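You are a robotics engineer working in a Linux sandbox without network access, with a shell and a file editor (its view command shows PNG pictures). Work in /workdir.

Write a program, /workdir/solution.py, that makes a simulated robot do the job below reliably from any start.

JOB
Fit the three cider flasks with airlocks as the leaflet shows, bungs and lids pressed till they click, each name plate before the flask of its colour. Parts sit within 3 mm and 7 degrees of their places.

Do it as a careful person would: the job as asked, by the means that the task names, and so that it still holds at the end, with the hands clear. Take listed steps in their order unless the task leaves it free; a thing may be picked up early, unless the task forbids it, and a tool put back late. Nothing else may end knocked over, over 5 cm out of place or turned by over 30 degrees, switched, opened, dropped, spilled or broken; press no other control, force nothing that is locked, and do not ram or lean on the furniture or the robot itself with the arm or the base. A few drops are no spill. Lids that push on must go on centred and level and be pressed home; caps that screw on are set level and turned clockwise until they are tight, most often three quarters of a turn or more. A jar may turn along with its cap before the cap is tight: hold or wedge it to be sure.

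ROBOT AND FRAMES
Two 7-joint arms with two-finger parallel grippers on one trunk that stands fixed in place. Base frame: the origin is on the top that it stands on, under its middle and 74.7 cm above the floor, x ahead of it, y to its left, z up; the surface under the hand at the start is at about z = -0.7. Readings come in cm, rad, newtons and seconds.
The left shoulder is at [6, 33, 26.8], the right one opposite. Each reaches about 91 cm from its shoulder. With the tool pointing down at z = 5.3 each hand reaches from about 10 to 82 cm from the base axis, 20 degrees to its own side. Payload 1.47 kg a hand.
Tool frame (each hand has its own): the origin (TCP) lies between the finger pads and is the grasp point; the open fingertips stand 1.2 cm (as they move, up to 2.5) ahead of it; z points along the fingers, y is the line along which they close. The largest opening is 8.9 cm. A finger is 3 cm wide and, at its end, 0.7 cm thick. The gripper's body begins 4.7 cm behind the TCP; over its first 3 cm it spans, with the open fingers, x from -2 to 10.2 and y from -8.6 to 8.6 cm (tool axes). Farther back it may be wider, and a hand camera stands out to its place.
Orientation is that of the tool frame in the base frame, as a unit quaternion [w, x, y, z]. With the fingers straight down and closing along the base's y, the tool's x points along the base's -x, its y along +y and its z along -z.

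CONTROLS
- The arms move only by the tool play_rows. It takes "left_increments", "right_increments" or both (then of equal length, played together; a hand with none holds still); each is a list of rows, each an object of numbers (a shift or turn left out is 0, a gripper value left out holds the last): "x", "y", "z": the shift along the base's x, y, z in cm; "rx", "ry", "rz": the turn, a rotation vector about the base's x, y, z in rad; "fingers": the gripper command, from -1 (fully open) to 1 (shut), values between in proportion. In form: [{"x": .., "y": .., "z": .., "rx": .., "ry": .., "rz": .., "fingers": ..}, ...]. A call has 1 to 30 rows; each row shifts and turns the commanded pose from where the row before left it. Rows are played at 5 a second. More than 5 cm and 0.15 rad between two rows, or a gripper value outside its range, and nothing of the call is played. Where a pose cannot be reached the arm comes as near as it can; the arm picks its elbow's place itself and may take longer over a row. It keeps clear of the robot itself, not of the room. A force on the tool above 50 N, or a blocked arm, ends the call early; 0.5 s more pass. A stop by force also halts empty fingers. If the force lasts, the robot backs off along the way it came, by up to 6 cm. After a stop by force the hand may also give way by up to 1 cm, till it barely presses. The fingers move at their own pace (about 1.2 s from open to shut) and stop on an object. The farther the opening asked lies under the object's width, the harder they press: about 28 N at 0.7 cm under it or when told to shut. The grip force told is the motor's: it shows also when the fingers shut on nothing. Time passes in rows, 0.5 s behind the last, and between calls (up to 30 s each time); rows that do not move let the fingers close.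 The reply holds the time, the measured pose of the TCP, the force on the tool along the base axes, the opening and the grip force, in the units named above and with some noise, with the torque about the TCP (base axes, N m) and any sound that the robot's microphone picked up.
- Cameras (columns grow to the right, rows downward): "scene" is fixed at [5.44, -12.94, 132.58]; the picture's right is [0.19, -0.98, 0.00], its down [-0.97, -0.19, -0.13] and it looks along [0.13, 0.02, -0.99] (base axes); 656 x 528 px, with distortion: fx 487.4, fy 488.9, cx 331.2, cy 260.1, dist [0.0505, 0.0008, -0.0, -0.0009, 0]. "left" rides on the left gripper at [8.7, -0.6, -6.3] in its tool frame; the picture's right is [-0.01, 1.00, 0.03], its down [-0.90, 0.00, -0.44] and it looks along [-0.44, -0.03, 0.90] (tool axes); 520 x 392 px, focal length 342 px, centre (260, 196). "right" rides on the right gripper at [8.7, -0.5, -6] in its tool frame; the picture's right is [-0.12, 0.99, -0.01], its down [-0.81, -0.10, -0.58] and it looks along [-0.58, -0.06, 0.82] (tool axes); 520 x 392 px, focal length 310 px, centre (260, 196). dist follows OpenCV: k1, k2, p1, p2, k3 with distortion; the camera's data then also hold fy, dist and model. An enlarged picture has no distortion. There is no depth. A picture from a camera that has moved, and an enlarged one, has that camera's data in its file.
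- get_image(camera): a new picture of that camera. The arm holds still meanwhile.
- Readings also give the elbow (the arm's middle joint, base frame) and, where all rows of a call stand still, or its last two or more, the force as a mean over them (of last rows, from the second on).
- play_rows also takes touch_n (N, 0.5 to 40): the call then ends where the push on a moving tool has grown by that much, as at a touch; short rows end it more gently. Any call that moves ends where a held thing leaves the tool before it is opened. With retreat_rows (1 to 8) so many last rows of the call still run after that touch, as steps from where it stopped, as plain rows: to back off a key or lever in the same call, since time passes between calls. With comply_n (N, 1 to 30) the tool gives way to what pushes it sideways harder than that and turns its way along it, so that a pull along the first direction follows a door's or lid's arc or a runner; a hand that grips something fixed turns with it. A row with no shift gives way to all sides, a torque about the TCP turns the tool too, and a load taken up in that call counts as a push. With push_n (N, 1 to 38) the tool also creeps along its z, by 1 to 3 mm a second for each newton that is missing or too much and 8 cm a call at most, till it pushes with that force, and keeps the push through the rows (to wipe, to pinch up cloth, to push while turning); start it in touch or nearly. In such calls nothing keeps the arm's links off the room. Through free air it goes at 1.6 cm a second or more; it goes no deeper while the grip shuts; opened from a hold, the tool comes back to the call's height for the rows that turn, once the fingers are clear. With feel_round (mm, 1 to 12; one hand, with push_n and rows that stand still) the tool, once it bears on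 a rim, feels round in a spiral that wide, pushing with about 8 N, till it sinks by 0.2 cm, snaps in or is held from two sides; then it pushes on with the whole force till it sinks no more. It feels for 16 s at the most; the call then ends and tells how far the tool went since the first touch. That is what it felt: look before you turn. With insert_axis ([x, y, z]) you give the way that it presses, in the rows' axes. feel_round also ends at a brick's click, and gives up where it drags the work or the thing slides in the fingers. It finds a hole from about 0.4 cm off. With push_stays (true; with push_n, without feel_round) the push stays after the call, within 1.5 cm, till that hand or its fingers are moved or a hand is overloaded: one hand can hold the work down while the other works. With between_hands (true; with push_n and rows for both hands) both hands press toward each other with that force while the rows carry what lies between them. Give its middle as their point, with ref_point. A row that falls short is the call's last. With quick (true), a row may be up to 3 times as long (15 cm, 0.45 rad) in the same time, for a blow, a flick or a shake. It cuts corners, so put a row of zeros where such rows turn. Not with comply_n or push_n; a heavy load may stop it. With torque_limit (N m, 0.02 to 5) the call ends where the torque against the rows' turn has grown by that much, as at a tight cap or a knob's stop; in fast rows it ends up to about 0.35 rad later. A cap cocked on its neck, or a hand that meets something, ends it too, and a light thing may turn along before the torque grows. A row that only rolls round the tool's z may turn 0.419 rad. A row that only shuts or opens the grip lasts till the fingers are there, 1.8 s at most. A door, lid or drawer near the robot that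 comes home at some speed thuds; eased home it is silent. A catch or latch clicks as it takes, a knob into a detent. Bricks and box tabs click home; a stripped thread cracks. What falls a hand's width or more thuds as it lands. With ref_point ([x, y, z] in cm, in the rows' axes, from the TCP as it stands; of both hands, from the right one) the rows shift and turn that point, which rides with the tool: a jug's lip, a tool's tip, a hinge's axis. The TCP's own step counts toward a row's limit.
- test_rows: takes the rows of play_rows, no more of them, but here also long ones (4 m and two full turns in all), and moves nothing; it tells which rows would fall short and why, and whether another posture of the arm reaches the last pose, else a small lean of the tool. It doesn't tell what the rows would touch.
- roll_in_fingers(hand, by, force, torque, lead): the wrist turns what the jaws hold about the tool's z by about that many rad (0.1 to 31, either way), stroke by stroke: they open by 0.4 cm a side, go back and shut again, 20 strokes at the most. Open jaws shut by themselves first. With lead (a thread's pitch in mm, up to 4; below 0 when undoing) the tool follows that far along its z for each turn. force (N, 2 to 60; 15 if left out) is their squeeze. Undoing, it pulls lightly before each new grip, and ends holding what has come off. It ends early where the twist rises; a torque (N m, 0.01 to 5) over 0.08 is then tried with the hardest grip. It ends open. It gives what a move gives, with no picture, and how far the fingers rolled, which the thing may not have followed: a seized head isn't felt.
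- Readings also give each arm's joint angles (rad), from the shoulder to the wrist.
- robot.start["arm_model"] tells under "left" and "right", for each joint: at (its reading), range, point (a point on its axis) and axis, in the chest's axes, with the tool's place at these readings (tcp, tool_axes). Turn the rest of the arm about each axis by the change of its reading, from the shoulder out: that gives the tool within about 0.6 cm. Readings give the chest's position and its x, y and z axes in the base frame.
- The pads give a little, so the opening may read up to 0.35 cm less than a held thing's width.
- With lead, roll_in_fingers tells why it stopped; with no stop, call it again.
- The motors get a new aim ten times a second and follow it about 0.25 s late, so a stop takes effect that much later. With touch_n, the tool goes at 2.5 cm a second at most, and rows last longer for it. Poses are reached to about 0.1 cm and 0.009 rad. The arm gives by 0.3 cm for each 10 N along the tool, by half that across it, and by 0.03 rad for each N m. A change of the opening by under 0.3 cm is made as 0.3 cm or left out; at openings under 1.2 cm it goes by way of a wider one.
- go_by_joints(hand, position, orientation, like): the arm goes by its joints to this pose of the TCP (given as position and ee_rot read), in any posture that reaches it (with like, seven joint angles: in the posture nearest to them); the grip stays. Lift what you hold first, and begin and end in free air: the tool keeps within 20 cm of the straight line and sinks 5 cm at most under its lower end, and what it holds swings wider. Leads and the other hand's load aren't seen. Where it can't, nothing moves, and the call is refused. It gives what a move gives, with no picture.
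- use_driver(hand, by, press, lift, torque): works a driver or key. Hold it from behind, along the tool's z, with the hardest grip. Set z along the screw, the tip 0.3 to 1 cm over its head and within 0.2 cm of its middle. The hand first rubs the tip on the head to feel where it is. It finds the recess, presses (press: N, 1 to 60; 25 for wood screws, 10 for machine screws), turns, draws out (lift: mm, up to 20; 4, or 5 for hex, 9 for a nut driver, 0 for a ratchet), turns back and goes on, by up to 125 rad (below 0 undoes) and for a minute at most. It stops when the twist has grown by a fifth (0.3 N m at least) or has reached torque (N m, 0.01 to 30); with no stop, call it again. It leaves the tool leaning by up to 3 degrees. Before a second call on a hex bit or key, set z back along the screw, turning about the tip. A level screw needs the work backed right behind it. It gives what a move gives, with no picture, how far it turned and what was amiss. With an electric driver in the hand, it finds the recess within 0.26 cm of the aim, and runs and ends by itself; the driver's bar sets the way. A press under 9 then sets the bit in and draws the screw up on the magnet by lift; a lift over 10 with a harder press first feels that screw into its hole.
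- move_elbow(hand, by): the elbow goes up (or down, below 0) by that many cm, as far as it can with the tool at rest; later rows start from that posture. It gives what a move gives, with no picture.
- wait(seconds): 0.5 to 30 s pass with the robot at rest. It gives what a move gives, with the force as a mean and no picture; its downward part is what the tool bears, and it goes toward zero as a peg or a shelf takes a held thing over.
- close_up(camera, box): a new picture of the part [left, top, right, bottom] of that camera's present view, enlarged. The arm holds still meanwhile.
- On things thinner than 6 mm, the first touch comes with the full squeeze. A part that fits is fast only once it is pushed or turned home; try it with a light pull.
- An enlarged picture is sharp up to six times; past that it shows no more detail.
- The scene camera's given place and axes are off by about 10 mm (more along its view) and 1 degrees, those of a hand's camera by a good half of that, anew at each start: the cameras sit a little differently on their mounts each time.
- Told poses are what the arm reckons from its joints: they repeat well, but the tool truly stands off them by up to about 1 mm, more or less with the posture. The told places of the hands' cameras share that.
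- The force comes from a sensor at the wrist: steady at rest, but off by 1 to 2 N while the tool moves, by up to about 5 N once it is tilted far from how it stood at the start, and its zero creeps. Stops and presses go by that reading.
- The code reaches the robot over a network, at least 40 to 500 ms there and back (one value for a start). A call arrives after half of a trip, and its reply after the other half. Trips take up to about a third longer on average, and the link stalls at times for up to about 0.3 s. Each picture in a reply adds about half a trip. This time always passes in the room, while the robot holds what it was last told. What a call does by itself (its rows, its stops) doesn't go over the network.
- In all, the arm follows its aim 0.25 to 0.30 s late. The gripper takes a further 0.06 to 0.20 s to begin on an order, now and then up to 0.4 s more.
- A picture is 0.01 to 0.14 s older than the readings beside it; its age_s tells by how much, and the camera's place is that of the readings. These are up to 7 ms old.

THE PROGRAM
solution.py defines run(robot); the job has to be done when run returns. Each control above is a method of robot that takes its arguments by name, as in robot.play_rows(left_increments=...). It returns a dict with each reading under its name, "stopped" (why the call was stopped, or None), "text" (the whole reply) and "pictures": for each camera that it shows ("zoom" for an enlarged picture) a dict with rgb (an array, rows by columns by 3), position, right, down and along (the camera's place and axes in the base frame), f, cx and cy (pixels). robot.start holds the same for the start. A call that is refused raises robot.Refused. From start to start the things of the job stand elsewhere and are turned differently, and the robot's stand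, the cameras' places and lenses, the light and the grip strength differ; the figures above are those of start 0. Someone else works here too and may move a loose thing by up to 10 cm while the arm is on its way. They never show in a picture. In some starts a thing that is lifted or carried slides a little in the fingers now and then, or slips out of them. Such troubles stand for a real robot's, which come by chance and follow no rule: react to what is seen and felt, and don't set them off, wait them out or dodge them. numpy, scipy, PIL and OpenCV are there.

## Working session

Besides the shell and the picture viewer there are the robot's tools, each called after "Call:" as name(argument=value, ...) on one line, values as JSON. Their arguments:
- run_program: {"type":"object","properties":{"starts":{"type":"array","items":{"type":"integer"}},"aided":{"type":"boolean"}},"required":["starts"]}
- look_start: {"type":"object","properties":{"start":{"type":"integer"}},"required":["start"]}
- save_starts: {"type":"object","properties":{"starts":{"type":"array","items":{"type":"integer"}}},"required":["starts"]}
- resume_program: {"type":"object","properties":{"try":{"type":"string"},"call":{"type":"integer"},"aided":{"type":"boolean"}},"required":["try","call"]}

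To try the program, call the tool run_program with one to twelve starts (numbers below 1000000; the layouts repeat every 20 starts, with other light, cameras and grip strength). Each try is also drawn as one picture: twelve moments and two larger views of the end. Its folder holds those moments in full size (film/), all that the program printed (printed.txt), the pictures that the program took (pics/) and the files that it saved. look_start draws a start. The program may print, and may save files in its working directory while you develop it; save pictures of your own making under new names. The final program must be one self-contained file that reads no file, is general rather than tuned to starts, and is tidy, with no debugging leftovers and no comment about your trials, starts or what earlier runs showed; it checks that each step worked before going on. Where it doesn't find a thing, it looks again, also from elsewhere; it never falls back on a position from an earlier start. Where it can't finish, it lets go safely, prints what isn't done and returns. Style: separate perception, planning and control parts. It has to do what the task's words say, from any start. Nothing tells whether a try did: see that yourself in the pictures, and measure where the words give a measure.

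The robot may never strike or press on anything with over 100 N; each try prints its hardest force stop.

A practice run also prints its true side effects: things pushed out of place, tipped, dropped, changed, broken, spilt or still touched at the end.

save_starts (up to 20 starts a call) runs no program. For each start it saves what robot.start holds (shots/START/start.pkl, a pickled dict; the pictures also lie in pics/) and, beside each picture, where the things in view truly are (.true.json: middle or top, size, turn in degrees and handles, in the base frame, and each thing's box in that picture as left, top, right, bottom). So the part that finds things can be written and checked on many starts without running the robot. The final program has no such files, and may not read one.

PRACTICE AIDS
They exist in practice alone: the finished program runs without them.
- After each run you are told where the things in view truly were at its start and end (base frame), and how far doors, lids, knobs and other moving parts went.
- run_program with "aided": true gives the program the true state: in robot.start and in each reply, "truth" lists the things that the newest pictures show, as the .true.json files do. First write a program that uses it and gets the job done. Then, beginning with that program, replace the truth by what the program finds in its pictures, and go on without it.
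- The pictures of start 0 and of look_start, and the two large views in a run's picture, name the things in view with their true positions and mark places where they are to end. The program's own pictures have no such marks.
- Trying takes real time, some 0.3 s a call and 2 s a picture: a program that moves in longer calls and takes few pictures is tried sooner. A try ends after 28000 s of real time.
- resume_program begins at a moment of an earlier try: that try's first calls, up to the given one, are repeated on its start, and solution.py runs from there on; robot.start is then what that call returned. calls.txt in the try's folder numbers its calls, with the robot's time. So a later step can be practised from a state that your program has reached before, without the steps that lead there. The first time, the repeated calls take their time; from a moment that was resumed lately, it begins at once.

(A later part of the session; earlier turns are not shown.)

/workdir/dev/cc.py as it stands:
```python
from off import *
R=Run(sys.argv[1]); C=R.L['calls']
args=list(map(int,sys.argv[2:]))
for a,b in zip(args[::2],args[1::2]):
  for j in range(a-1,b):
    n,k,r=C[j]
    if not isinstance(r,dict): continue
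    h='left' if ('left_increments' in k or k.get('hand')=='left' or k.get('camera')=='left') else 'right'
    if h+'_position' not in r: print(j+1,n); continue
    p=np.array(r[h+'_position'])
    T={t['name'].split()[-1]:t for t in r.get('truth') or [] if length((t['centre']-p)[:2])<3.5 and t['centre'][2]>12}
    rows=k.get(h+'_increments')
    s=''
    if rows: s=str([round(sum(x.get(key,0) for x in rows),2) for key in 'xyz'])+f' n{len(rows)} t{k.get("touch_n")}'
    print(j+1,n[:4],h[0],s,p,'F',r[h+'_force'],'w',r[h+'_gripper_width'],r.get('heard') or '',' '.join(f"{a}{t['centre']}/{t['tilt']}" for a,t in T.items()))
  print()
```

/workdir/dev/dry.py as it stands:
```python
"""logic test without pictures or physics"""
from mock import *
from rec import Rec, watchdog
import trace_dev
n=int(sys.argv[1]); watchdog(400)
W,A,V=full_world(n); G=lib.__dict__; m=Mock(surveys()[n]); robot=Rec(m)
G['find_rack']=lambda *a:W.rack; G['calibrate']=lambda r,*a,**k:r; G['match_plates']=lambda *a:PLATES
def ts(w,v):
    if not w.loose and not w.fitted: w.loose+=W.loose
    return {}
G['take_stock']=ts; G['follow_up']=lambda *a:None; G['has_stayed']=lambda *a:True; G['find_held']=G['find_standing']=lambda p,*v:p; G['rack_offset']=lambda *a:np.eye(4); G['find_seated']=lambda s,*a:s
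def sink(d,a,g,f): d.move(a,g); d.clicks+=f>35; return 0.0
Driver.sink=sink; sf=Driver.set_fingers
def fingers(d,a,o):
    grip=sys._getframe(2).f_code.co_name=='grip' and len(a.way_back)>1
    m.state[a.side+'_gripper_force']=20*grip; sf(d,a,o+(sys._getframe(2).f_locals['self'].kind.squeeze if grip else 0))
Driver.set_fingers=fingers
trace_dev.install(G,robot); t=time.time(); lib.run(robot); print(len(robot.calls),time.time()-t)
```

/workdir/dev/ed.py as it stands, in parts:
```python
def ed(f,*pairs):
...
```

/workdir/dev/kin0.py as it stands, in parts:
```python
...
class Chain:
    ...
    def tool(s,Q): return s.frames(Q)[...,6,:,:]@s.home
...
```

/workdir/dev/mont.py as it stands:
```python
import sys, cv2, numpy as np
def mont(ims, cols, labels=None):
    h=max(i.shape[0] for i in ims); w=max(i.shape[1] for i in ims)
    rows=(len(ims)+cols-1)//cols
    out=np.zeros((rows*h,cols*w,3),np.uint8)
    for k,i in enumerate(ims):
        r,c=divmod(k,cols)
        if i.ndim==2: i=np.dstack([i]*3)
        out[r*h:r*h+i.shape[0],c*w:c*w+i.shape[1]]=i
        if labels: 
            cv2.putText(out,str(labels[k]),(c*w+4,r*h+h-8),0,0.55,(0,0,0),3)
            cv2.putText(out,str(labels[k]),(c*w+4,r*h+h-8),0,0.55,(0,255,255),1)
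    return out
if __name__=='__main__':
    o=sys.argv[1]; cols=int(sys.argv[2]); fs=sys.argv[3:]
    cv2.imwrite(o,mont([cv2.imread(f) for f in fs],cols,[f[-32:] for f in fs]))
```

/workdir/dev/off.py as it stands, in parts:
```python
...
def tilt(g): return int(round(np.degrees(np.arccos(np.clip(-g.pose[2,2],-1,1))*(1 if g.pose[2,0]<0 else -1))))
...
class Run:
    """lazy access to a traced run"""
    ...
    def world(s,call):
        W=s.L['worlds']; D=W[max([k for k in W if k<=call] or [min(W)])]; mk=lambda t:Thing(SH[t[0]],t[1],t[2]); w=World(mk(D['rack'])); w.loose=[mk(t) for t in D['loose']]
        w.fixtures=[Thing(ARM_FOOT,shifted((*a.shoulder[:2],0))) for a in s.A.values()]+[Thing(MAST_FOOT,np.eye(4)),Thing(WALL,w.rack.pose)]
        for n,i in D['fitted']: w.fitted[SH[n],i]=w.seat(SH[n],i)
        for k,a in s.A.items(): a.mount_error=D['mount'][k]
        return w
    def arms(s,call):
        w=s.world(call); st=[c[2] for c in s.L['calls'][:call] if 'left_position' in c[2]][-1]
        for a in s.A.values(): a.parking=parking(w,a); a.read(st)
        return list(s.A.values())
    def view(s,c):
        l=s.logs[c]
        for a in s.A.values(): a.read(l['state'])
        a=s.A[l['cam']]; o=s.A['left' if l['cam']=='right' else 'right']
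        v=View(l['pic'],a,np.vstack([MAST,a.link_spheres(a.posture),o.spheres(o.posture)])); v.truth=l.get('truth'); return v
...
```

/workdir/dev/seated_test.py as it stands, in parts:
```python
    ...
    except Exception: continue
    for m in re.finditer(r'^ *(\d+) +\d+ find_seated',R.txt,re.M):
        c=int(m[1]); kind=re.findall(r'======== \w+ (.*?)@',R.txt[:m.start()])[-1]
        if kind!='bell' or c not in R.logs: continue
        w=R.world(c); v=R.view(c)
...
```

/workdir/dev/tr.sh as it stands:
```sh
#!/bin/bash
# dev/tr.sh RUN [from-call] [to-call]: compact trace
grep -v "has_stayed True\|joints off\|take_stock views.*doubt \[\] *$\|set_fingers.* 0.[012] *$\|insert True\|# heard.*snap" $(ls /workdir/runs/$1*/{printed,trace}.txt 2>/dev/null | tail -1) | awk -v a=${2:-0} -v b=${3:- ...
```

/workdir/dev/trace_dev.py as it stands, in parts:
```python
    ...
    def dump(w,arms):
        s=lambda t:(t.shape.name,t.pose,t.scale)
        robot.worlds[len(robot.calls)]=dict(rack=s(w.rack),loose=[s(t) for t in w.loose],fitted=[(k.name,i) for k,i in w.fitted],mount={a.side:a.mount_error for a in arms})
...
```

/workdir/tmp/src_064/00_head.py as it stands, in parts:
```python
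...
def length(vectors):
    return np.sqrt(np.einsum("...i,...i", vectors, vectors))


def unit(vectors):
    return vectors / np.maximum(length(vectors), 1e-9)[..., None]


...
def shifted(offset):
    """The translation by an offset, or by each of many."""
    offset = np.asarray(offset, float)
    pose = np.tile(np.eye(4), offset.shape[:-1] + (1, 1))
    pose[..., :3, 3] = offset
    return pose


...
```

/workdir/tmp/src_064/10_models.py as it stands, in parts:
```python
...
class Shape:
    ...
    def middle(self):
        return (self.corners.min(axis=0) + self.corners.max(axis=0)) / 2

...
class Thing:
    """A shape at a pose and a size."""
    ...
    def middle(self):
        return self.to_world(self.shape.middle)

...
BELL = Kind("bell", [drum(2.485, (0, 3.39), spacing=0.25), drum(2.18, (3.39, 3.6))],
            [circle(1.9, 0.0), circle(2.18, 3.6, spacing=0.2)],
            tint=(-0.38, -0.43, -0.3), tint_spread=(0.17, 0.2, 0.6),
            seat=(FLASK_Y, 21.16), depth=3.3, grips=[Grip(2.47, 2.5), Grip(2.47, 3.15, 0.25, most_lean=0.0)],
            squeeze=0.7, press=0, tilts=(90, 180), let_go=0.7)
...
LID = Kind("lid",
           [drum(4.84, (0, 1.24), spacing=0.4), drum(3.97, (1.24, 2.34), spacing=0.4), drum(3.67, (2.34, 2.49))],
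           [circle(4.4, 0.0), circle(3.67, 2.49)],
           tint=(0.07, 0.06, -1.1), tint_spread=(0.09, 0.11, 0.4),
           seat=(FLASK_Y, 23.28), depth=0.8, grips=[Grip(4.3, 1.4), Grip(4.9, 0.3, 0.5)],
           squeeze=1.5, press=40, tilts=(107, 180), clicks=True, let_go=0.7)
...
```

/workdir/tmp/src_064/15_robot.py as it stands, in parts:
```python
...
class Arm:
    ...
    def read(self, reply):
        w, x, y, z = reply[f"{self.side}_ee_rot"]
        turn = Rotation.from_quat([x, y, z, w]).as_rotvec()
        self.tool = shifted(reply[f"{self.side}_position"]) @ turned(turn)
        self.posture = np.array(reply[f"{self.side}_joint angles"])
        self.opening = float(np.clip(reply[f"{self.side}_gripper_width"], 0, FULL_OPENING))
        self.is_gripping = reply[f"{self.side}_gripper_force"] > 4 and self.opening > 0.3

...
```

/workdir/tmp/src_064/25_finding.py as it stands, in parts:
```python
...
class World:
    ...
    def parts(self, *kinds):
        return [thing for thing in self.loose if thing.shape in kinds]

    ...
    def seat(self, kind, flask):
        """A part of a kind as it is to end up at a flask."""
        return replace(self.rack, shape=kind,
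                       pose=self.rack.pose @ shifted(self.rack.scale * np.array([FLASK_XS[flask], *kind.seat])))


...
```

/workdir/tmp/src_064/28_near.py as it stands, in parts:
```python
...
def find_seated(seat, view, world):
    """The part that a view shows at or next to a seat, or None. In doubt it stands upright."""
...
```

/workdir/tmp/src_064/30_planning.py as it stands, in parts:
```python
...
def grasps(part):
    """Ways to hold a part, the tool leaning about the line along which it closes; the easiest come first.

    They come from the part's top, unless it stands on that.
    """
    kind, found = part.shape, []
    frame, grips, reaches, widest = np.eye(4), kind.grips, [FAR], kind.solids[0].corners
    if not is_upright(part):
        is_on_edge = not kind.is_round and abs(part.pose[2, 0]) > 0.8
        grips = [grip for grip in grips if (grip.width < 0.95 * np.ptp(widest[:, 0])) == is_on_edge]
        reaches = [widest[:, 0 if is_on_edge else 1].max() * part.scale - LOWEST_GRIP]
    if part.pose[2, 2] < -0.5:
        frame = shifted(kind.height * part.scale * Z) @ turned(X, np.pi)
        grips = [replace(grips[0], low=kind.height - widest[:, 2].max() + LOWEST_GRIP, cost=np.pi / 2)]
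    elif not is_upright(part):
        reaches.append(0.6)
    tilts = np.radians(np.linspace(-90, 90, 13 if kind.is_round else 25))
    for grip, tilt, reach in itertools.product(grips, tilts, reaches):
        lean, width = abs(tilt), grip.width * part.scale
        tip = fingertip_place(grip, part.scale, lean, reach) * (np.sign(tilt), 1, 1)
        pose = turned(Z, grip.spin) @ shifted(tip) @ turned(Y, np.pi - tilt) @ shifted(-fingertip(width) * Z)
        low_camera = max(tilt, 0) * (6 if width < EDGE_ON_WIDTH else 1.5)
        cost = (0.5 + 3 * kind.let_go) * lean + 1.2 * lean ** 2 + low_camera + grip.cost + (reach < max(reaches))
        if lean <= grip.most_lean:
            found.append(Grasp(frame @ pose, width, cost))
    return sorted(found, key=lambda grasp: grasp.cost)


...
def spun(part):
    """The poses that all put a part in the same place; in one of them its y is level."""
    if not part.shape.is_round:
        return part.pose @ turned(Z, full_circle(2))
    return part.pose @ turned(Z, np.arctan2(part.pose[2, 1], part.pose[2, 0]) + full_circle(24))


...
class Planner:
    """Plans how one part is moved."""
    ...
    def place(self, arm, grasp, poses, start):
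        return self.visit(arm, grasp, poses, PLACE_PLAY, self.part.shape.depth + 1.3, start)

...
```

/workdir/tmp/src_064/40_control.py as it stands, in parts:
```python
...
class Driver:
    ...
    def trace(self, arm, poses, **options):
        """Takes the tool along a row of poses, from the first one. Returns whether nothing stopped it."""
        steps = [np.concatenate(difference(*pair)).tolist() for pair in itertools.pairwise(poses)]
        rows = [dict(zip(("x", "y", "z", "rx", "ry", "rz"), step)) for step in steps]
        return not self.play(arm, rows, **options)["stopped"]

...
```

```bash
cd /workdir/dev; sed -n 108,149p ../src/30_planning.py; cat > t1.py <<'EOF'
from off import *
for run in ['051','054','061','062','064']:
  for d in sorted(glob.glob(f'/workdir/runs/{run}*')):
    try: txt=open(d+'/trace.txt').read()
    except Exception: continue
    ms=list(re.finditer(r'^ *(\d+) +\d+ next_transfer =+ (\w+) lid@\[(.*?)\]/0 w([\d.]+) tilt (-?\d+)->(-?\d+) seat True',txt,re.M))
    ms=[m for m in ms if m[6]!='0']
    if not ms: continue
    R=Run(d.split('/')[-1])
    for m in ms:
        c=int(m[1]); w=R.world(c); arms=R.arms(c)
        flask=[f for f in (1,0,2) if (LID,f) not in w.fitted and (BELL,f) in w.fitted][0]; seat=w.seat(LID,flask)
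        p=min(w.parts(LID),key=lambda p:length(p.middle-np.array(m[3].split(),float)))
        P=Planner(w,arms,p); poses=shifted(.7*Z)@spun(seat); out=[]
        for arm,g in P.holds[:8]:
            pk=P.pick_here(arm,g); pl=P.place(arm,g,poses,pk.entry_posture if pk else arm.posture)
            if pk or pl: out.append('%s%+d w%.1f g%.1f %s/%s'%(arm.side[0],tilt(g),g.width/p.scale,g.cost,'%.1f'%pk.cost if pk else '-','%.1f'%pl.cost if pl else '-'))
        print(d[-3:],c,m[2][0],m[6],flask,p.middle[:2].round(),' | '.join(out),flush=True)
EOF
timeout 550 python t1.py
```

```text
        for swerve in (0, 0.3 * Y, -0.3 * Y, 0.4 * X, -0.4 * X):
            tight = np.flatnonzero(room < 0.5)
            if len(tight):
                ends = tools[tight] @ shifted(distance * (swerve - Z))
                gained = self.laden_room(np.linspace(tools[tight], ends, 6)[1:]).min(axis=0)
                better = gained > room[tight] + 0.1
                backs[tight[better]], room[tight[better]] = ends[better], gained[better]
        return backs, room

    def visit(self, tools, lift, start):
        """The easiest visit to any of some tool poses, or None."""
        tools = tools[self.hand_room(tools) > 0]
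        if not len(tools):
            return None
        aboves = shifted(lift * Z) @ tools
        looks, room = self.stand_offs(aboves, LOOK_BACK - lift)
        room = np.minimum(room, self.hand_room(np.linspace(tools, aboves, 3)).min(axis=0))
        free = np.flatnonzero(room > 0)
        postures, index = self.arm.solve(tools[free], swivels=16)
        index = free[index]
        costs = self.effort(postures, start) + ramp(room, 1.0, 0.0)[index]
        order = np.argsort(costs)[:150]
        order = order[(self.arm.slack(postures[order]) > WORK_SLACK) & (self.arm_room(postures[order]) > 0)]
        for _ in range(min(len(order), 6)):
            best, which = order[0], index[order[0]]
            way_out = self.way_out(postures[best], tools[which], aboves[which], looks[which])
            if way_out:
                entry, posture = way_out
                cost = (costs[best] + self.effort(posture[None], start)[0]) / 2
                return Visit(self.arm, posture, entry, looks[which], aboves[which], tools[which], cost)
            order = order[length(postures[order] - postures[best]) > 0.5]
            if not len(order):
                break
        return None

    def followed(self, posture, poses):
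        """The posture at the end of a row of tool poses, if the arm has room all along it."""
        postures = self.arm.follow(posture, poses)
        if postures is None or self.arm.slack(postures).min() < WORK_SLACK or self.arm_room(postures).min() < 0:
            return None
        return postures[-1] if np.abs(np.diff([posture, *postures], axis=0)).max() < 0.4 else None

202 406 l 15 1 [ 46. -31.] r+0 w4.3 g0.0 0.3/1.3 | r+0 w4.9 g0.5 0.4/1.7 | l-15 w4.3 g0.8 0.8/0.4 | r-15 w4.3 g0.8 0.5/0.7 | l+15 w4.3 g1.2 1.5/0.3 | r+15 w4.3 g1.2 0.5/0.3
202 478 r 15 2 [ 45. -77.] r+0 w4.3 g0.0 0.7/1.2 | r+0 w4.9 g0.5 0.7/1.6 | r-15 w4.3 g0.8 0.7/0.8 | r+15 w4.3 g1.2 0.7/0.4
203 420 l 15 1 [50. 12.] l+0 w4.3 g0.0 0.7/- | r+0 w4.3 g0.0 0.6/1.4 | l+0 w4.9 g0.5 0.7/- | r+0 w4.9 g0.5 0.6/1.8 | l-15 w4.3 g0.8 0.8/0.6 | r-15 w4.3 g0.8 0.7/1.0 | l+15 w4.3 g1.2 0.9/0.7 | r+15 w4.3 g1.2 0.8/0.6
210 486 l 15 2 [ 11. -20.] l+0 w4.3 g0.0 0.5/- | r+0 w4.3 g0.0 -/1.1 | l+0 w4.9 g0.5 0.5/- | r+0 w4.9 g0.5 -/1.5 | l-15 w4.3 g0.8 0.7/0.4 | r-15 w4.3 g0.8 -/0.9 | l+15 w4.3 g1.2 0.7/0.4 | r+15 w4.3 g1.2 -/0.4
211 464 l 15 1 [ 43. -14.] l+0 w4.3 g0.0 -/0.7 | r+0 w4.3 g0.0 0.5/0.1 | l+0 w4.9 g0.5 -/1.1 | r+0 w4.9 g0.5 0.5/0.5 | l-15 w4.3 g0.8 2.7/0.7 | r-15 w4.3 g0.8 -/0.7 | l+15 w4.3 g1.2 0.8/0.2 | r+15 w4.3 g1.2 0.7/0.4
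211 531 l 15 2 [ 33. -13.] l+0 w4.3 g0.0 -/0.3 | r+0 w4.3 g0.0 1.6/0.5 | l+0 w4.9 g0.5 -/0.7 | r+0 w4.9 g0.5 0.8/1.3 | l-15 w4.3 g0.8 1.0/0.6 | r-15 w4.3 g0.8 1.3/0.6 | l+15 w4.3 g1.2 0.2/0.1 | r+15 w4.3 g1.2 -/0.4
215 404 r 15 1 [43. -3.] l+0 w4.3 g0.0 0.8/- | r+0 w4.3 g0.0 1.8/1.1 | l+0 w4.9 g0.5 0.8/- | r+0 w4.9 g0.5 1.8/1.5 | l-15 w4.3 g0.8 0.9/0.4 | r-15 w4.3 g0.8 0.7/0.6 | l+15 w4.3 g1.2 1.1/0.8 | r+15 w4.3 g1.2 0.5/0.4
215 441 r 15 0 [ 49. -27.] l+0 w4.3 g0.0 -/0.8 | r+0 w4.3 g0.0 1.1/0.7 | l+0 w4.9 g0.5 -/1.1 | r+0 w4.9 g0.5 1.9/1.5 | l-15 w4.3 g0.8 1.2/0.5 | r-15 w4.3 g0.8 0.6/0.6 | l+15 w4.3 g1.2 1.3/0.5 | r+15 w4.3 g1.2 0.6/0.3
217 514 r 15 2 [ 21. -45.] r+0 w4.3 g0.0 -/0.3 | r+0 w4.9 g0.5 -/0.7 | l-15 w4.3 g0.8 -/1.2 | r-15 w4.3 g0.8 2.2/0.6 | l+15 w4.3 g1.2 -/2.4 | r+15 w4.3 g1.2 0.9/0.3
219 465 r 15 1 [48.  5.] l+0 w4.3 g0.0 0.7/- | r+0 w4.3 g0.0 0.6/1.1 | l+0 w4.9 g0.5 0.7/- | r+0 w4.9 g0.5 0.6/1.5 | l-15 w4.3 g0.8 0.8/0.6 | r-15 w4.3 g0.8 0.6/0.7 | l+15 w4.3 g1.2 0.8/1.1 | r+15 w4.3 g1.2 0.6/0.5
220 503 r 15 1 [40.  6.] l+0 w4.3 g0.0 0.8/- | r+0 w4.3 g0.0 -/0.1 | l+0 w4.9 g0.5 0.9/- | r+0 w4.9 g0.5 -/0.5 | l-15 w4.3 g0.8 1.1/0.6 | r-15 w4.3 g0.8 0.7/0.7 | l+15 w4.3 g1.2 0.9/0.5 | r+15 w4.3 g1.2 0.7/0.4
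224 673 r 15 0 [ 47. -22.] l+0 w4.3 g0.0 1.9/0.7 | r+0 w4.3 g0.0 -/0.2 | l+0 w4.9 g0.5 1.9/1.1 | r+0 w4.9 g0.5 -/0.5 | l-15 w4.3 g0.8 1.9/0.6 | r-15 w4.3 g0.8 1.2/0.4 | l+15 w4.3 g1.2 1.1/0.4 | r+15 w4.3 g1.2 0.2/0.2
235 434 r 15 1 [43. -3.] l+0 w4.3 g0.0 0.8/- | r+0 w4.3 g0.0 1.8/1.1 | l+0 w4.9 g0.5 0.8/- | r+0 w4.9 g0.5 1.8/1.5 | l-15 w4.3 g0.8 0.9/0.4 | r-15 w4.3 g0.8 0.7/0.6 | l+15 w4.3 g1.2 1.1/0.8 | r+15 w4.3 g1.2 0.6/0.4
235 472 r 15 0 [ 49. -27.] l+0 w4.3 g0.0 -/0.8 | r+0 w4.3 g0.0 1.1/0.7 | l+0 w4.9 g0.5 -/1.1 | r+0 w4.9 g0.5 1.9/1.5 | l-15 w4.3 g0.8 1.1/0.5 | r-15 w4.3 g0.8 0.6/0.6 | l+15 w4.3 g1.2 1.2/0.5 | r+15 w4.3 g1.2 0.6/0.3
237 547 r 15 2 [ 21. -45.] r+0 w4.3 g0.0 -/0.3 | r+0 w4.9 g0.5 -/0.7 | l-15 w4.3 g0.8 -/1.2 | r-15 w4.3 g0.8 1.4/0.5 | l+15 w4.3 g1.2 -/1.6 | r+15 w4.3 g1.2 0.9/0.3
237 566 r 15 2 [ 23. -46.] r+0 w4.3 g0.0 -/0.6 | r+0 w4.9 g0.5 -/1.0 | l-15 w4.3 g0.8 -/1.2 | r-15 w4.3 g0.8 1.4/0.4 | l+15 w4.3 g1.2 -/1.6 | r+15 w4.3 g1.2 0.8/0.3
242 401 l 15 1 [ 46. -31.] r+0 w4.3 g0.0 0.3/1.3 | r+0 w4.9 g0.5 0.3/1.7 | l-15 w4.3 g0.8 0.9/0.4 | r-15 w4.3 g0.8 0.7/0.7 | l+15 w4.3 g1.2 1.5/0.3 | r+15 w4.3 g1.2 0.3/0.3
242 476 r 15 2 [ 45. -77.] r+0 w4.3 g0.0 0.7/1.2 | r+0 w4.9 g0.5 0.7/1.6 | r-15 w4.3 g0.8 0.7/0.8 | r+15 w4.3 g1.2 0.7/0.4
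243 398 l 15 1 [50. 12.] l+0 w4.3 g0.0 0.7/- | r+0 w4.3 g0.0 0.6/1.4 | l+0 w4.9 g0.5 0.7/- | r+0 w4.9 g0.5 0.7/1.8 | l-15 w4.3 g0.8 0.8/0.6 | r-15 w4.3 g0.8 0.7/1.0 | l+15 w4.3 g1.2 0.9/0.7 | r+15 w4.3 g1.2 0.8/0.6
244 427 r 15 0 [ 47. -22.] l+0 w4.3 g0.0 1.8/0.7 | r+0 w4.3 g0.0 -/0.2 | l+0 w4.9 g0.5 1.8/1.1 | r+0 w4.9 g0.5 -/0.5 | l-15 w4.3 g0.8 1.8/0.7 | r-15 w4.3 g0.8 1.4/0.6 | l+15 w4.3 g1.2 1.0/0.4 | r+15 w4.3 g1.2 0.2/0.2
255 425 r 15 1 [44. -3.] l+0 w4.3 g0.0 0.8/- | r+0 w4.3 g0.0 1.9/1.1 | l+0 w4.9 g0.5 0.8/- | r+0 w4.9 g0.5 1.9/1.5 | l-15 w4.3 g0.8 0.9/0.4 | r-15 w4.3 g0.8 0.6/0.6 | l+15 w4.3 g1.2 1.2/0.8 | r+15 w4.3 g1.2 0.6/0.4
255 464 r 15 0 [ 49. -27.] l+0 w4.3 g0.0 -/0.8 | r+0 w4.3 g0.0 1.4/0.7 | l+0 w4.9 g0.5 -/1.1 | r+0 w4.9 g0.5 2.1/1.5 | l-15 w4.3 g0.8 1.1/0.5 | r-15 w4.3 g0.8 0.5/0.6 | l+15 w4.3 g1.2 1.2/0.5 | r+15 w4.3 g1.2 0.6/0.3
257 493 r 15 2 [ 21. -45.] r+0 w4.3 g0.0 -/0.3 | r+0 w4.9 g0.5 -/0.7 | l-15 w4.3 g0.8 -/1.2 | r-15 w4.3 g0.8 1.4/0.5 | l+15 w4.3 g1.2 -/1.5 | r+15 w4.3 g1.2 0.9/0.3
260 369 r 15 1 [39.  6.] l+0 w4.3 g0.0 0.8/- | r+0 w4.3 g0.0 -/0.1 | l+0 w4.9 g0.5 0.9/- | r+0 w4.9 g0.5 -/0.5 | l-15 w4.3 g0.8 1.1/0.6 | r-15 w4.3 g0.8 0.7/0.6 | l+15 w4.3 g1.2 0.9/0.5 | r+15 w4.3 g1.2 0.8/0.4
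264 411 r 15 0 [ 47. -22.] l+0 w4.3 g0.0 1.9/0.7 | r+0 w4.3 g0.0 -/0.2 | l+0 w4.9 g0.5 1.9/1.1 | r+0 w4.9 g0.5 -/0.5 | l-15 w4.3 g0.8 1.9/0.7 | r-15 w4.3 g0.8 1.2/0.6 | l+15 w4.3 g1.2 1.0/0.3 | r+15 w4.3 g1.2 0.2/0.2
275 376 r 15 1 [43. -3.] l+0 w4.3 g0.0 0.8/- | r+0 w4.3 g0.0 1.8/1.1 | l+0 w4.9 g0.5 0.8/- | r+0 w4.9 g0.5 1.8/1.5 | l-15 w4.3 g0.8 0.9/0.4 | r-15 w4.3 g0.8 0.7/0.6 | l+15 w4.3 g1.2 1.2/0.8 | r+15 w4.3 g1.2 0.6/0.4
275 433 r 15 0 [ 49. -27.] l+0 w4.3 g0.0 -/0.7 | r+0 w4.3 g0.0 1.7/1.2 | l+0 w4.9 g0.5 -/1.1 | r+0 w4.9 g0.5 1.7/1.5 | l-15 w4.3 g0.8 1.0/0.5 | r-15 w4.3 g0.8 1.0/0.6 | l+15 w4.3 g1.2 1.1/0.5 | r+15 w4.3 g1.2 0.6/0.3
277 462 r 15 2 [ 21. -45.] r+0 w4.3 g0.0 -/0.3 | r+0 w4.9 g0.5 -/0.7 | l-15 w4.3 g0.8 -/1.2 | r-15 w4.3 g0.8 1.5/0.5 | l+15 w4.3 g1.2 -/1.6 | r+15 w4.3 g1.2 0.9/0.3
```

```bash
cd /workdir/dev; grep -h "find_seated" ../runs/064_start275/trace.txt | head -12; cat > t2.py <<'EOF'
from off import *
out=[]
for run in ['046','051','054','061','062','064']:
  for d in sorted(glob.glob(f'/workdir/runs/{run}*')):
    try: R=Run(d.split('/')[-1])
    except Exception as e: continue
    for m in re.finditer(r'^ *(\d+) +\d+ find_seated bell',R.txt,re.M):
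        c=int(m[1]); w=R.world(c); v=R.view(c); p=v.tool[:3,3]
        flask=min(range(3),key=lambda f:length(np.cross(w.seat(BELL,f).middle-p,v.tool[:3,2]))); seat=w.seat(BELL,flask)
        T={t['name'].split()[-1]:t for t in v.truth or [] if length((t['centre']-seat.middle)[:2])<3 and t['centre'][2]>12}
        if 'bell' not in T or 'cup' not in T: continue
        f=find_seated(seat,v,w)
        if not f: print(d[-3:],c,'none'); continue
        yy=unit(v.tool[:3,1]*(1,1,0)); A=np.array([np.cross(yy,-Z),yy]).T
        out.append((d[-12:],c,flask,tilt(Thing(BELL,v.tool)),np.subtract(T['bell']['centre'],T['cup']['centre'])@A,(f.middle-seat.middle)@A,np.degrees(np.arcsin(v.tool[:3,2]@A[:,0]))))
pickle.dump(out,open('/workdir/tmp/bells.pkl','wb'))
T=np.array([o[4] for o in out]); S=np.array([o[5] for o in out]); L=np.array([o[6] for o in out])
print(len(out),'true',T.mean(0),T.std(0).round(3).tolist(),'seen',S.mean(0),S.std(0).round(3).tolist(),'err',(S-T).mean(0),(S-T).std(0).round(3).tolist(),'corr',[np.corrcoef(T[:,i],S[:,i])[0,1].round(2) for i in (0,1)])
for s in (L>5,abs(L)<=5,L<-5): print(s.sum(),T[s].mean(0),T[s].std(0).round(3).tolist(),(S-T)[s].mean(0))
for o in out:
    if length(o[4])>.17 or length(o[5])>.17: print(*o[:3],round(o[6]),o[4],o[5])
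EOF
timeout 570 python t2.py
```

```text
  63  149 find_seated [-0.05 -0.01  0.  ]/0 err[-0.   -0.06  0.06]/0 
 100  226 find_seated [-0.03 -0.02  0.  ]/0 err[-0.05 -0.03  0.06]/0 
 134  289 find_seated [0.01 0.01 0.  ]/0 err[0.02 0.11 0.06]/0 
 241  477 find_seated [-0.09 -0.01 -0.  ]/0 err[-0.06 -0.03  0.1 ]/0 
 266  517 find_seated [ 0.03 -0.03 -0.  ]/0 err[-0.02 -0.11  0.1 ]/0 
 291  558 find_seated [ 0.05  0.03 -0.  ]/0 err[0.04 0.07 0.1 ]/0 
 318  598 find_seated [ 0.   -0.13  0.  ]/0 err[ 0.02 -0.06  0.09]/0 
 345  640 find_seated [ 0.04 -0.06  0.  ]/0 err[-0.   -0.14  0.09]/0 
 375  685 find_seated [-0.08 -0.08  0.  ]/0 err[-0.09  0.05  0.09]/0 /workdir/dev/t2.py:18: RuntimeWarning: Mean of empty slice.
  print(len(out),'true',T.mean(0),T.std(0).round(3).tolist(),'seen',S.mean(0),S.std(0).round(3).tolist(),'err',(S-T).mean(0),(S-T).std(0).round(3).tolist(),'corr',[np.corrcoef(T[:,i],S[:,i])[0,1].round(2) for i in (0,1)])
numpy/_core/_methods.py:144: RuntimeWarning: invalid value encountered in scalar divide
  ret = ret.dtype.type(ret / rcount)
numpy/_core/_methods.py:222: RuntimeWarning: Degrees of freedom <= 0 for slice
  ret = _var(a, axis=axis, dtype=dtype, out=out, ddof=ddof,
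numpy/_core/_methods.py:180: RuntimeWarning: invalid value encountered in divide
  arrmean = um.true_divide(arrmean, div, out=arrmean,
numpy/_core/_methods.py:214: RuntimeWarning: invalid value encountered in scalar divide
  ret = ret.dtype.type(ret / rcount)
Traceback (most recent call last):
  File "/workdir/dev/t2.py", line 18, in <module>
    print(len(out),'true',T.mean(0),T.std(0).round(3).tolist(),'seen',S.mean(0),S.std(0).round(3).tolist(),'err',(S-T).mean(0),(S-T).std(0).round(3).tolist(),'corr',[np.corrcoef(T[:,i],S[:,i])[0,1].round(2) for i in (0,1)])
                                                                                                                                                                                  ~^^^^^
IndexError: too many indices for array: array is 1-dimensional, but 2 were indexed
```

```bash
cd /workdir/dev; python - <<'EOF'
s=open('t2.py').read()
s=s.replace("find_seated bell',R.txt,re.M):\n","find_seated',R.txt,re.M):\n        if ' bell@' not in re.findall('next_transfer.*',R.txt[:m.start()])[-1]: continue\n")
open('t2.py','w').write(s)
EOF
timeout 570 python t2.py
```

```text
181 true [0.03 0.  ] [0.065, 0.064] seen [-0.01  0.  ] [0.05, 0.043] err [-0.03 -0.  ] [0.046, 0.042] corr [np.float64(0.71), np.float64(0.76)]
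24 [ 0.02 -0.  ] [0.063, 0.071] [-0.  0.]
147 [0.03 0.01] [0.065, 0.063] [-0.04 -0.  ]
10 [ 0.04 -0.04] [0.054, 0.038] [-0.03  0.03]
061_start248 412 2 75 [ 0.04 -0.2 ] [ 0.12 -0.13]
062_start261 466 0 -1 [0.18 0.13] [0.09 0.09]
064_start264 350 0 0 [0.11 0.19] [0.07 0.08]
```

```bash
cd /workdir/dev; python - <<'EOF'
import re,numpy as np
rows=[]
for l in open('/workdir/tmp/ld.txt'):
    m=re.findall(r'\[([-+.\d]+) ([-+.\d]+)\]',l)
    if len(m)==4: rows.append((l.strip(),np.array(m,float)))
A=np.array([r[1] for r in rows]); e=A[:,0]; s=A[:,2]; n=np.hypot(*e.T); u=e/np.maximum(n,1e-6)[:,None]
al=(s*u).sum(1); ac=s[:,0]*u[:,1]-s[:,1]*u[:,0]
for a,b in ((0,.04),(.04,.07),(.07,.1),(.1,.13),(.13,.16),(.16,1)):
    k=(n>=a)&(n<b); print(a,b,k.sum(),'along',al[k].mean().round(3),al[k].std().round(3),'across',ac[k].std().round(3),np.sort(al[k]).round(2)[[0,1,-2,-1]])
r=np.random.default_rng(0); N=400000
for se in (.04,.05):
  for e0,c in ((.06,2.0),(.03,1.3),(.08,3)):
    b=r.normal(size=(N,2))*.05; E=r.standard_t(6,size=(N,2))*se*.82; z=r.normal(size=(N,2)); o=[]
    for k in (0,.2,.35,.5,.7):
        ee=E-k*(b+.02*r.normal(size=(N,2))); m=np.hypot(*ee.T)[:,None]; g=c*np.maximum(m-e0,0)
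        f=b+g*(ee/m+.5*z); o.append((np.hypot(*f.T)>.3).mean().round(4))
    print(se,e0,c,*o)
EOF
```

```text
0 0.04 61 along 0.005 0.05 across 0.027 [-0.1  -0.1   0.13  0.28]
0.04 0.07 25 along 0.009 0.022 across 0.03 [0.   0.   0.07 0.07]
0.07 0.1 65 along 0.013 0.061 across 0.037 [-0.1  -0.1   0.21  0.28]
0.1 0.13 12 along 0.019 0.042 across 0.018 [0.   0.   0.1  0.12]
0.13 0.16 11 along 0.113 0.113 across 0.082 [0.   0.   0.24 0.35]
0.16 1 3 along 0.021 0.23 across 0.03 [-0.3   0.14  0.14  0.23]
0.04 0.06 2.0 0.005 0.0044 0.0046 0.0051 0.0072
0.04 0.03 1.3 0.0032 0.0026 0.0025 0.0025 0.0032
0.04 0.08 3 0.0072 0.0068 0.0074 0.0088 0.0134
0.05 0.06 2.0 0.0147 0.0133 0.0133 0.0144 0.0182
0.05 0.03 1.3 0.009 0.0076 0.0074 0.0077 0.0089
0.05 0.08 3 0.0205 0.0195 0.0203 0.0232 0.0308
```

```bash
cd /workdir/dev; ./tr.sh 064_start275 376 412; python cc.py 064_start275 390 411 | cut -c1-260; ./tr.sh 064_start267 550 567; ./tr.sh 064_start269 470 490; ./tr.sh 064_start264 385 404
```

```text
 376 686 ==== right lid@[43.5 -3.13 1.14]/0 w4.5 tilt 15->15 seat True 
 380 695 follow_up lid@[43.39 -3.03 1.14]/0 err[-0.01 0.07 0.14]/0 s1.00 l0.57
 385 704 set_fingers 2.98 -> 4.40 27.8 
 392 714 find_held moved [0.04 0.04 0.09] 0.1deg err[0.04 0.04 0.04]/0 
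 392 714 rack_offset [0.04 0.03 -0.04] 
 404 727 centre [0.01 -0.02 0.01] 
 409 736 sink 40 -> -0.06 c4 
 409 736 press_home None c4 
390 play r [0.05, 0.07, 0.01] n1 tNone [ 36.07 -28.55  38.23] F [0.1, 0.6, -0.1] w 4.4  bell[35.2, -26.8, 23.7]/0 cup[35.2, -26.7, 21.2]/0 bung[35.2, -26.7, 18.3]/0 lid[36.0, -28.4, 35.3]/0
391 play r [-0.8, 1.7, -7.2] n3 tNone [ 35.16 -26.82  31.01] F [-0.7, 0.3, -0.2] w 4.4  bell[35.2, -26.8, 23.7]/0 cup[35.2, -26.7, 21.2]/0 bung[35.2, -26.7, 18.3]/0 lid[35.1, -26.7, 28.1]/0
392 get_image
393 play r [0.14, -0.05, 0.04] n1 tNone [ 35.35 -26.89  31.05] F [-0.3, 0.5, -0.2] w 4.4  bell[35.2, -26.8, 23.7]/0 cup[35.2, -26.7, 21.2]/0 bung[35.2, -26.7, 18.3]/0 lid[35.3, -26.8, 28.2]/0
394 play r [-0.05, 0.02, -2.1] n6 t4.0 [ 35.28 -26.88  28.97] F [-0.3, 1.1, -0.5] w 4.4  bell[35.2, -26.8, 23.7]/0 cup[35.2, -26.7, 21.2]/0 bung[35.2, -26.7, 18.3]/0 lid[35.3, -26.8, 26.1]/0
395 play r [-0.03, 0.03, -0.03] n1 tNone [ 35.31 -26.9   28.99] F [-0.3, 0.8, -0.2] w 4.4  bell[35.2, -26.8, 23.7]/0 cup[35.2, -26.7, 21.2]/0 bung[35.2, -26.7, 18.3]/0 lid[35.3, -26.8, 26.1]/0
396 play r [-0.03, 0.03, -0.03] n1 tNone [ 35.21 -26.86  28.99] F [-0.3, 1.0, -0.2] w 4.4  bell[35.2, -26.8, 23.7]/0 cup[35.2, -26.7, 21.2]/0 bung[35.2, -26.7, 18.3]/0 lid[35.2, -26.8, 26.1]/0
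397 play r [0.03, -0.01, -0.06] n1 tNone [ 35.22 -26.85  28.87] F [-0.3, 0.6, 0.1] w 4.4  bell[35.2, -26.8, 23.7]/0 cup[35.2, -26.7, 21.2]/0 bung[35.2, -26.7, 18.3]/0 lid[35.2, -26.8, 26.0]/0
398 play r [0.03, -0.01, 0.0] n1 tNone [ 35.3  -26.9   28.85] F [-0.6, 0.9, 0.0] w 4.4  bell[35.2, -26.8, 23.7]/0 cup[35.2, -26.7, 21.2]/0 bung[35.2, -26.7, 18.3]/0 lid[35.3, -26.8, 26.0]/0
399 play r [-0.01, 0.01, 0.09] n1 tNone [ 35.33 -26.91  28.97] F [0.1, 1.0, -0.2] w 4.4  bell[35.2, -26.9, 23.7]/0 cup[35.2, -26.7, 21.2]/0 bung[35.2, -26.7, 18.3]/0 lid[35.3, -26.8, 26.1]/0
400 play r [-0.03, 0.02, 0.03] n1 tNone [ 35.25 -26.84  28.98] F [0.0, 0.7, -0.4] w 4.4  bell[35.2, -26.9, 23.7]/0 cup[35.2, -26.7, 21.2]/0 bung[35.2, -26.7, 18.3]/0 lid[35.2, -26.8, 26.0]/0
401 play r [0.01, -0.02, -0.05] n1 tNone [ 35.25 -26.85  28.98] F [0.1, 0.7, -0.3] w 4.4  bell[35.2, -26.9, 23.7]/0 cup[35.2, -26.7, 21.2]/0 bung[35.2, -26.7, 18.3]/0 lid[35.2, -26.8, 26.1]/0
402 play r [0.01, -0.01, -0.05] n1 tNone [ 35.25 -26.84  28.84] F [-0.1, 0.5, -0.4] w 4.4  bell[35.2, -26.9, 23.7]/0 cup[35.2, -26.7, 21.2]/0 bung[35.2, -26.7, 18.3]/0 lid[35.2, -26.8, 25.9]/0
403 play r [0.01, -0.02, 0.1] n1 tNone [ 35.3  -26.9   28.97] F [-0.1, 0.8, 0.2] w 4.4  bell[35.2, -26.9, 23.7]/0 cup[35.2, -26.7, 21.2]/0 bung[35.2, -26.7, 18.3]/0 lid[35.3, -26.8, 26.1]/0
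404 play r [0.0, -0.0, -0.02] n1 tNone [ 35.29 -26.9   28.96] F [-0.6, 0.8, 0.0] w 4.4  bell[35.2, -26.9, 23.7]/0 cup[35.2, -26.7, 21.2]/0 bung[35.2, -26.7, 18.3]/0 lid[35.3, -26.8, 26.1]/0
405 play r [0, 0, 0] n2 tNone [ 35.3  -26.9   28.96] F [-0.3, 0.8, -0.2] w 5.2  bell[35.3, -27.0, 23.7]/0 cup[35.2, -26.7, 21.2]/0 bung[35.2, -26.7, 18.3]/0 lid[35.2, -26.7, 25.5]/0
406 play r [0.0, 0.0, 1.77] n1 tNone [ 35.25 -26.85  30.74] F [-0.5, 0.5, 0.3] w 5.2  bell[35.3, -27.0, 23.7]/0 cup[35.2, -26.7, 21.2]/0 bung[35.2, -26.7, 18.3]/0 lid[35.2, -26.7, 25.5]/0
407 play r [0, 0, 0] n2 tNone [ 35.25 -26.85  30.72] F [-0.6, 0.7, 0.2] w 1.52  bell[35.3, -27.0, 23.7]/0 cup[35.2, -26.7, 21.2]/0 bung[35.2, -26.7, 18.3]/0 lid[35.2, -26.7, 25.5]/0
408 play r [-0.37, 0.92, 0.01] n1 tNone [ 34.93 -25.95  30.7 ] F [-0.4, 0.6, 0.0] w 1.52  bell[35.3, -27.0, 23.7]/0 cup[35.2, -26.7, 21.2]/0 bung[35.2, -26.7, 18.3]/0 lid[35.2, -26.7, 25.5]/0
409 play r [0.0, 0.0, -5.57] n23 t40 [ 35.08 -25.96  29.47] F [0.4, 1.3, 3.3] w 1.16 snap bell[35.4, -26.9, 23.7]/0 cup[35.3, -26.7, 21.2]/0 bung[35.2, -26.7, 18.3]/0 lid[35.2, -26.7, 25.4]/0
410 play r [-0.15, 0.01, 1.23] n1 tNone [ 34.76 -25.93  30.52] F [-0.3, 0.7, -0.2] w 1.52  bell[35.4, -27.0, 23.7]/0 cup[35.3, -26.7, 21.2]/0 bung[35.2, -26.7, 18.3]/0 lid[35.3, -26.7, 25.4]/0
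411 play r [0.49, -0.92, 0.22] n1 tNone [ 35.28 -26.9   30.77] F [-0.5, 0.8, -0.3] w 1.52  bell[35.4, -27.0, 23.7]/0 cup[35.3, -26.7, 21.2]/0 bung[35.2, -26.7, 18.3]/0 lid[35.3, -26.7, 25.4]/0

 555 949 find_held moved [0.06 -0.02 0.02] 0.0deg err[0.04 0. 0.03]/0 
 555 949 rack_offset [-0.01 0.11 0.07] 
 565 960 centre [-0.03 0.02 0.] 
 470 830 set_fingers 3.13 -> 4.40 27.5 
 477 840 find_held moved [0.08 0.06 0.06] 0.1deg err[-0.05 0.02 0.09]/1 
 477 840 rack_offset [0.1 -0.06 0.05] 
 479 841 find_held moved [-0.01 -0. 0.01] 0.1deg err[-0.06 -0.06 0.08]/1 
 479 841 rack_offset [0.11 -0.06 0.06] 
 487 850 centre [0.01 -0.03 0.06] 
 388 672 set_fingers 2.84 -> 4.48 27.7 
 395 682 find_held moved [-0.04 0.03 0.1] 0.1deg err[0.06 -0.1 -0.06]/0 
 395 682 rack_offset [-0.05 0.02 0.02] 
 402 691 centre [0.01 0.01 -0.01] 
```

```bash
cd /workdir/dev; cat > e.py <<'EOF'
from ed import ed
ed('30_planning.py', 'cost = (0.5 + 3 * kind.let_go) * lean', 'cost = (0.5 + 9 * kind.let_go) * lean')
EOF
python e.py; cd ..; python dev/build.py final; python dev/unused.py; awk 'length>120' solution.py; grep -n "def effort" -A14 src/30_planning.py; cd dev; cat par.sh; timeout 500 ./par.sh plan_test.py 2>&1 | tail -24 | cut -c1-220
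```

```text
2625 lines
never used ['run', '__init__', '_']
blank runs [] []
97:    def effort(self, postures, start):
98-        """How awkward each posture is, and how far from a start."""
99-        travel = np.abs(postures - start) @ (0.25, 0.15, 0.25, 0.1, 0.2, 0.1, 0.08)
100-        twist = 0.3 * np.abs(postures[:, [2, 4]]).sum(axis=1) + 3 * ramp(postures[:, 1], -0.7, -1.4)
101-        strain = ramp(self.arm.slack(postures), 0.7, 0.0) + 2 * ramp(postures[:, 3], 1.0, 0.4)
102-        failures = sum(ramp(length(postures - bad), 0.9, 0.3) for bad in self.arm.shunned + self.arm.unreached)
103-        return travel + twist + strain + 4 * failures
104-
105-    def stand_offs(self, tools, distance):
106-        """For each tool pose, one farther back along the fingers, swerving if need be, and the room on the way."""
107-        backs, room = tools.copy(), np.full(len(tools), -FAR)
108-        for swerve in (0, 0.3 * Y, -0.3 * Y, 0.4 * X, -0.4 * X):
109-            tight = np.flatnonzero(room < 0.5)
110-            if len(tight):
111-                ends = tools[tight] @ shifted(distance * (swerve - Z))
#!/bin/bash
# dev/par.sh script : runs the script on layouts 0-9 and 10-19 in parallel
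export OMP_NUM_THREADS=1 OPENBLAS_NUM_THREADS=1
timeout 560 python "$@" 0 1 2 3 4 5 6 7 8 9 > /workdir/tmp/p1.txt 2>&1 &
timeout 560 python "$@" 10 11 12 13 14 15 16 17 18 19 > /workdir/tmp/p2.txt 2>&1; wait; cat /workdir/tmp/p1.txt /workdir/tmp/p2.txt
0 r0e r0e r0e | l0 l0 r0 | l-30 r0 r0 | r0 r0 r0 | r-15 r0 r0 | 13s
1 l23e l15e r0e | l-15 l15 r-15 | l-45 l-45 l0 | l0 l0 l15 | l0 l0 l0 | 12s
2 r38f r-45f r-45f | r15 r0 r15 | r15 l-75 r15 | r0 r0 r0 | r0 r0 r0 | 19s
3 r-38f r-45f r-45f | r-15 r0 r0 | l-45 r0 r0 | r0 r0 r0 | r0 r0 r0 | 15s
4 r-38f r0e r-38f | r0 r0 r0 | r0 l0 r0 | r0 r0 r0 | r0 l0 r0 | 11s
5 -- r-38f r-60f | r-30 l0 r30 | r15 l0 r15 | r0 r15 r0 | r0 l0 r0 | 20s
6 r0e r0e r0e | r0 r0 r0 | l0 l0 l-30 | r0 r0 r0 | r0 r0 r0 | 11s
7 r0e r0e r0e | r0 r0 r0 | l-60 r0 r0 | r0 r15 r0 | l0 r0 r0 | 11s
8 r0e r0e r8e | l0 r0 r0 | l0 l0 r-15 | r-15 r0 r0 | r-15 l0 l0 | 10s
9 r0e r0e r0e | r0 r0 r0 | l-30 l0 r0 | r0 l0 r0 | r0 r0 r0 | 11s
10 r0e r-38f r8e | l0 l0 l15 | l-45 r0 r0 | l-15 r0 r0 | r0 l0 l-15 | 24s
11 r0e l-38f r0e | l0 l15 l-30 | l0 l0 l0 | l-45 r-15 r-15 | r0 r0 r0 | 18s
12 r-38f r0e r-45f | l0 l0 r0 | r0 l0 r0 | r0 r0 r0 | r0 r0 r0 | 13s
13 r0e l-38f l0e | l0 l0 l0 | l0 l0 l0 | l0 l0 l0 | l0 l0 l0 | 9s
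14 r0e r0e r0e | l-15 r0 r0 | r-15 r0 r0 | r0 r0 r0 | r0 l0 r0 | 9s
15 r-45f r-38f r-45f | l-15 l0 r0 | r0 r0 r0 | r0 r0 r0 | r0 r0 r0 | 18s
16 -- r-45f r-38f | r-30 r15 r15 | r15 l0 r15 | r0 l0 r0 | r0 r0 r0 | 25s
17 r-38f r0e r-45f | l0 l0 r0 | r0 l0 l15 | l0 r0 r0 | l0 r0 r15 | 11s
18 r0e r0e r0e | r0 r0 r0 | l0 l0 r0 | r0 r0 r0 | r0 l0 r0 | 9s
19 r-38f r-38f r-45f | l15 l0 r0 | l-15 l-15 r15 | r0 r0 r0 | r0 r0 r0 | 17s
```

```bash
cd /workdir; cp solution.py tmp/final_065.py; rm -rf tmp/src_065; cp -r src tmp/src_065; tail -12 solution.py; grep -n "truth\|open(\|pickle\|import " solution.py; cd tmp; timeout 300 python ../dev/dry.py 15 2>&1 | tail -2; cd ..; cmp solution.py tmp/final_065.py
```

```text
                    undone.append(f"the {name} of the {where} flask")
        print("Not done: " + ", ".join(undone) + "." if undone else "All three flasks are fitted.")


def run(robot):
    job = Job(robot)
    try:
        job.work()
    except Setback as setback:
        print(f"Giving up: {setback}.")
    job.driver.withdraw()
    job.report()
7:import itertools
8:from contextlib import suppress
9:from dataclasses import dataclass, field, replace
10:from functools import cache, cached_property
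12:import cv2
13:import numpy as np
14:from scipy.spatial.transform import Rotation
1950:    def into_the_open(self):
1977:            yield planner.seating_grasps(seat) and planner.into_the_open()
All three flasks are fitted.
474 22.010955333709717
```

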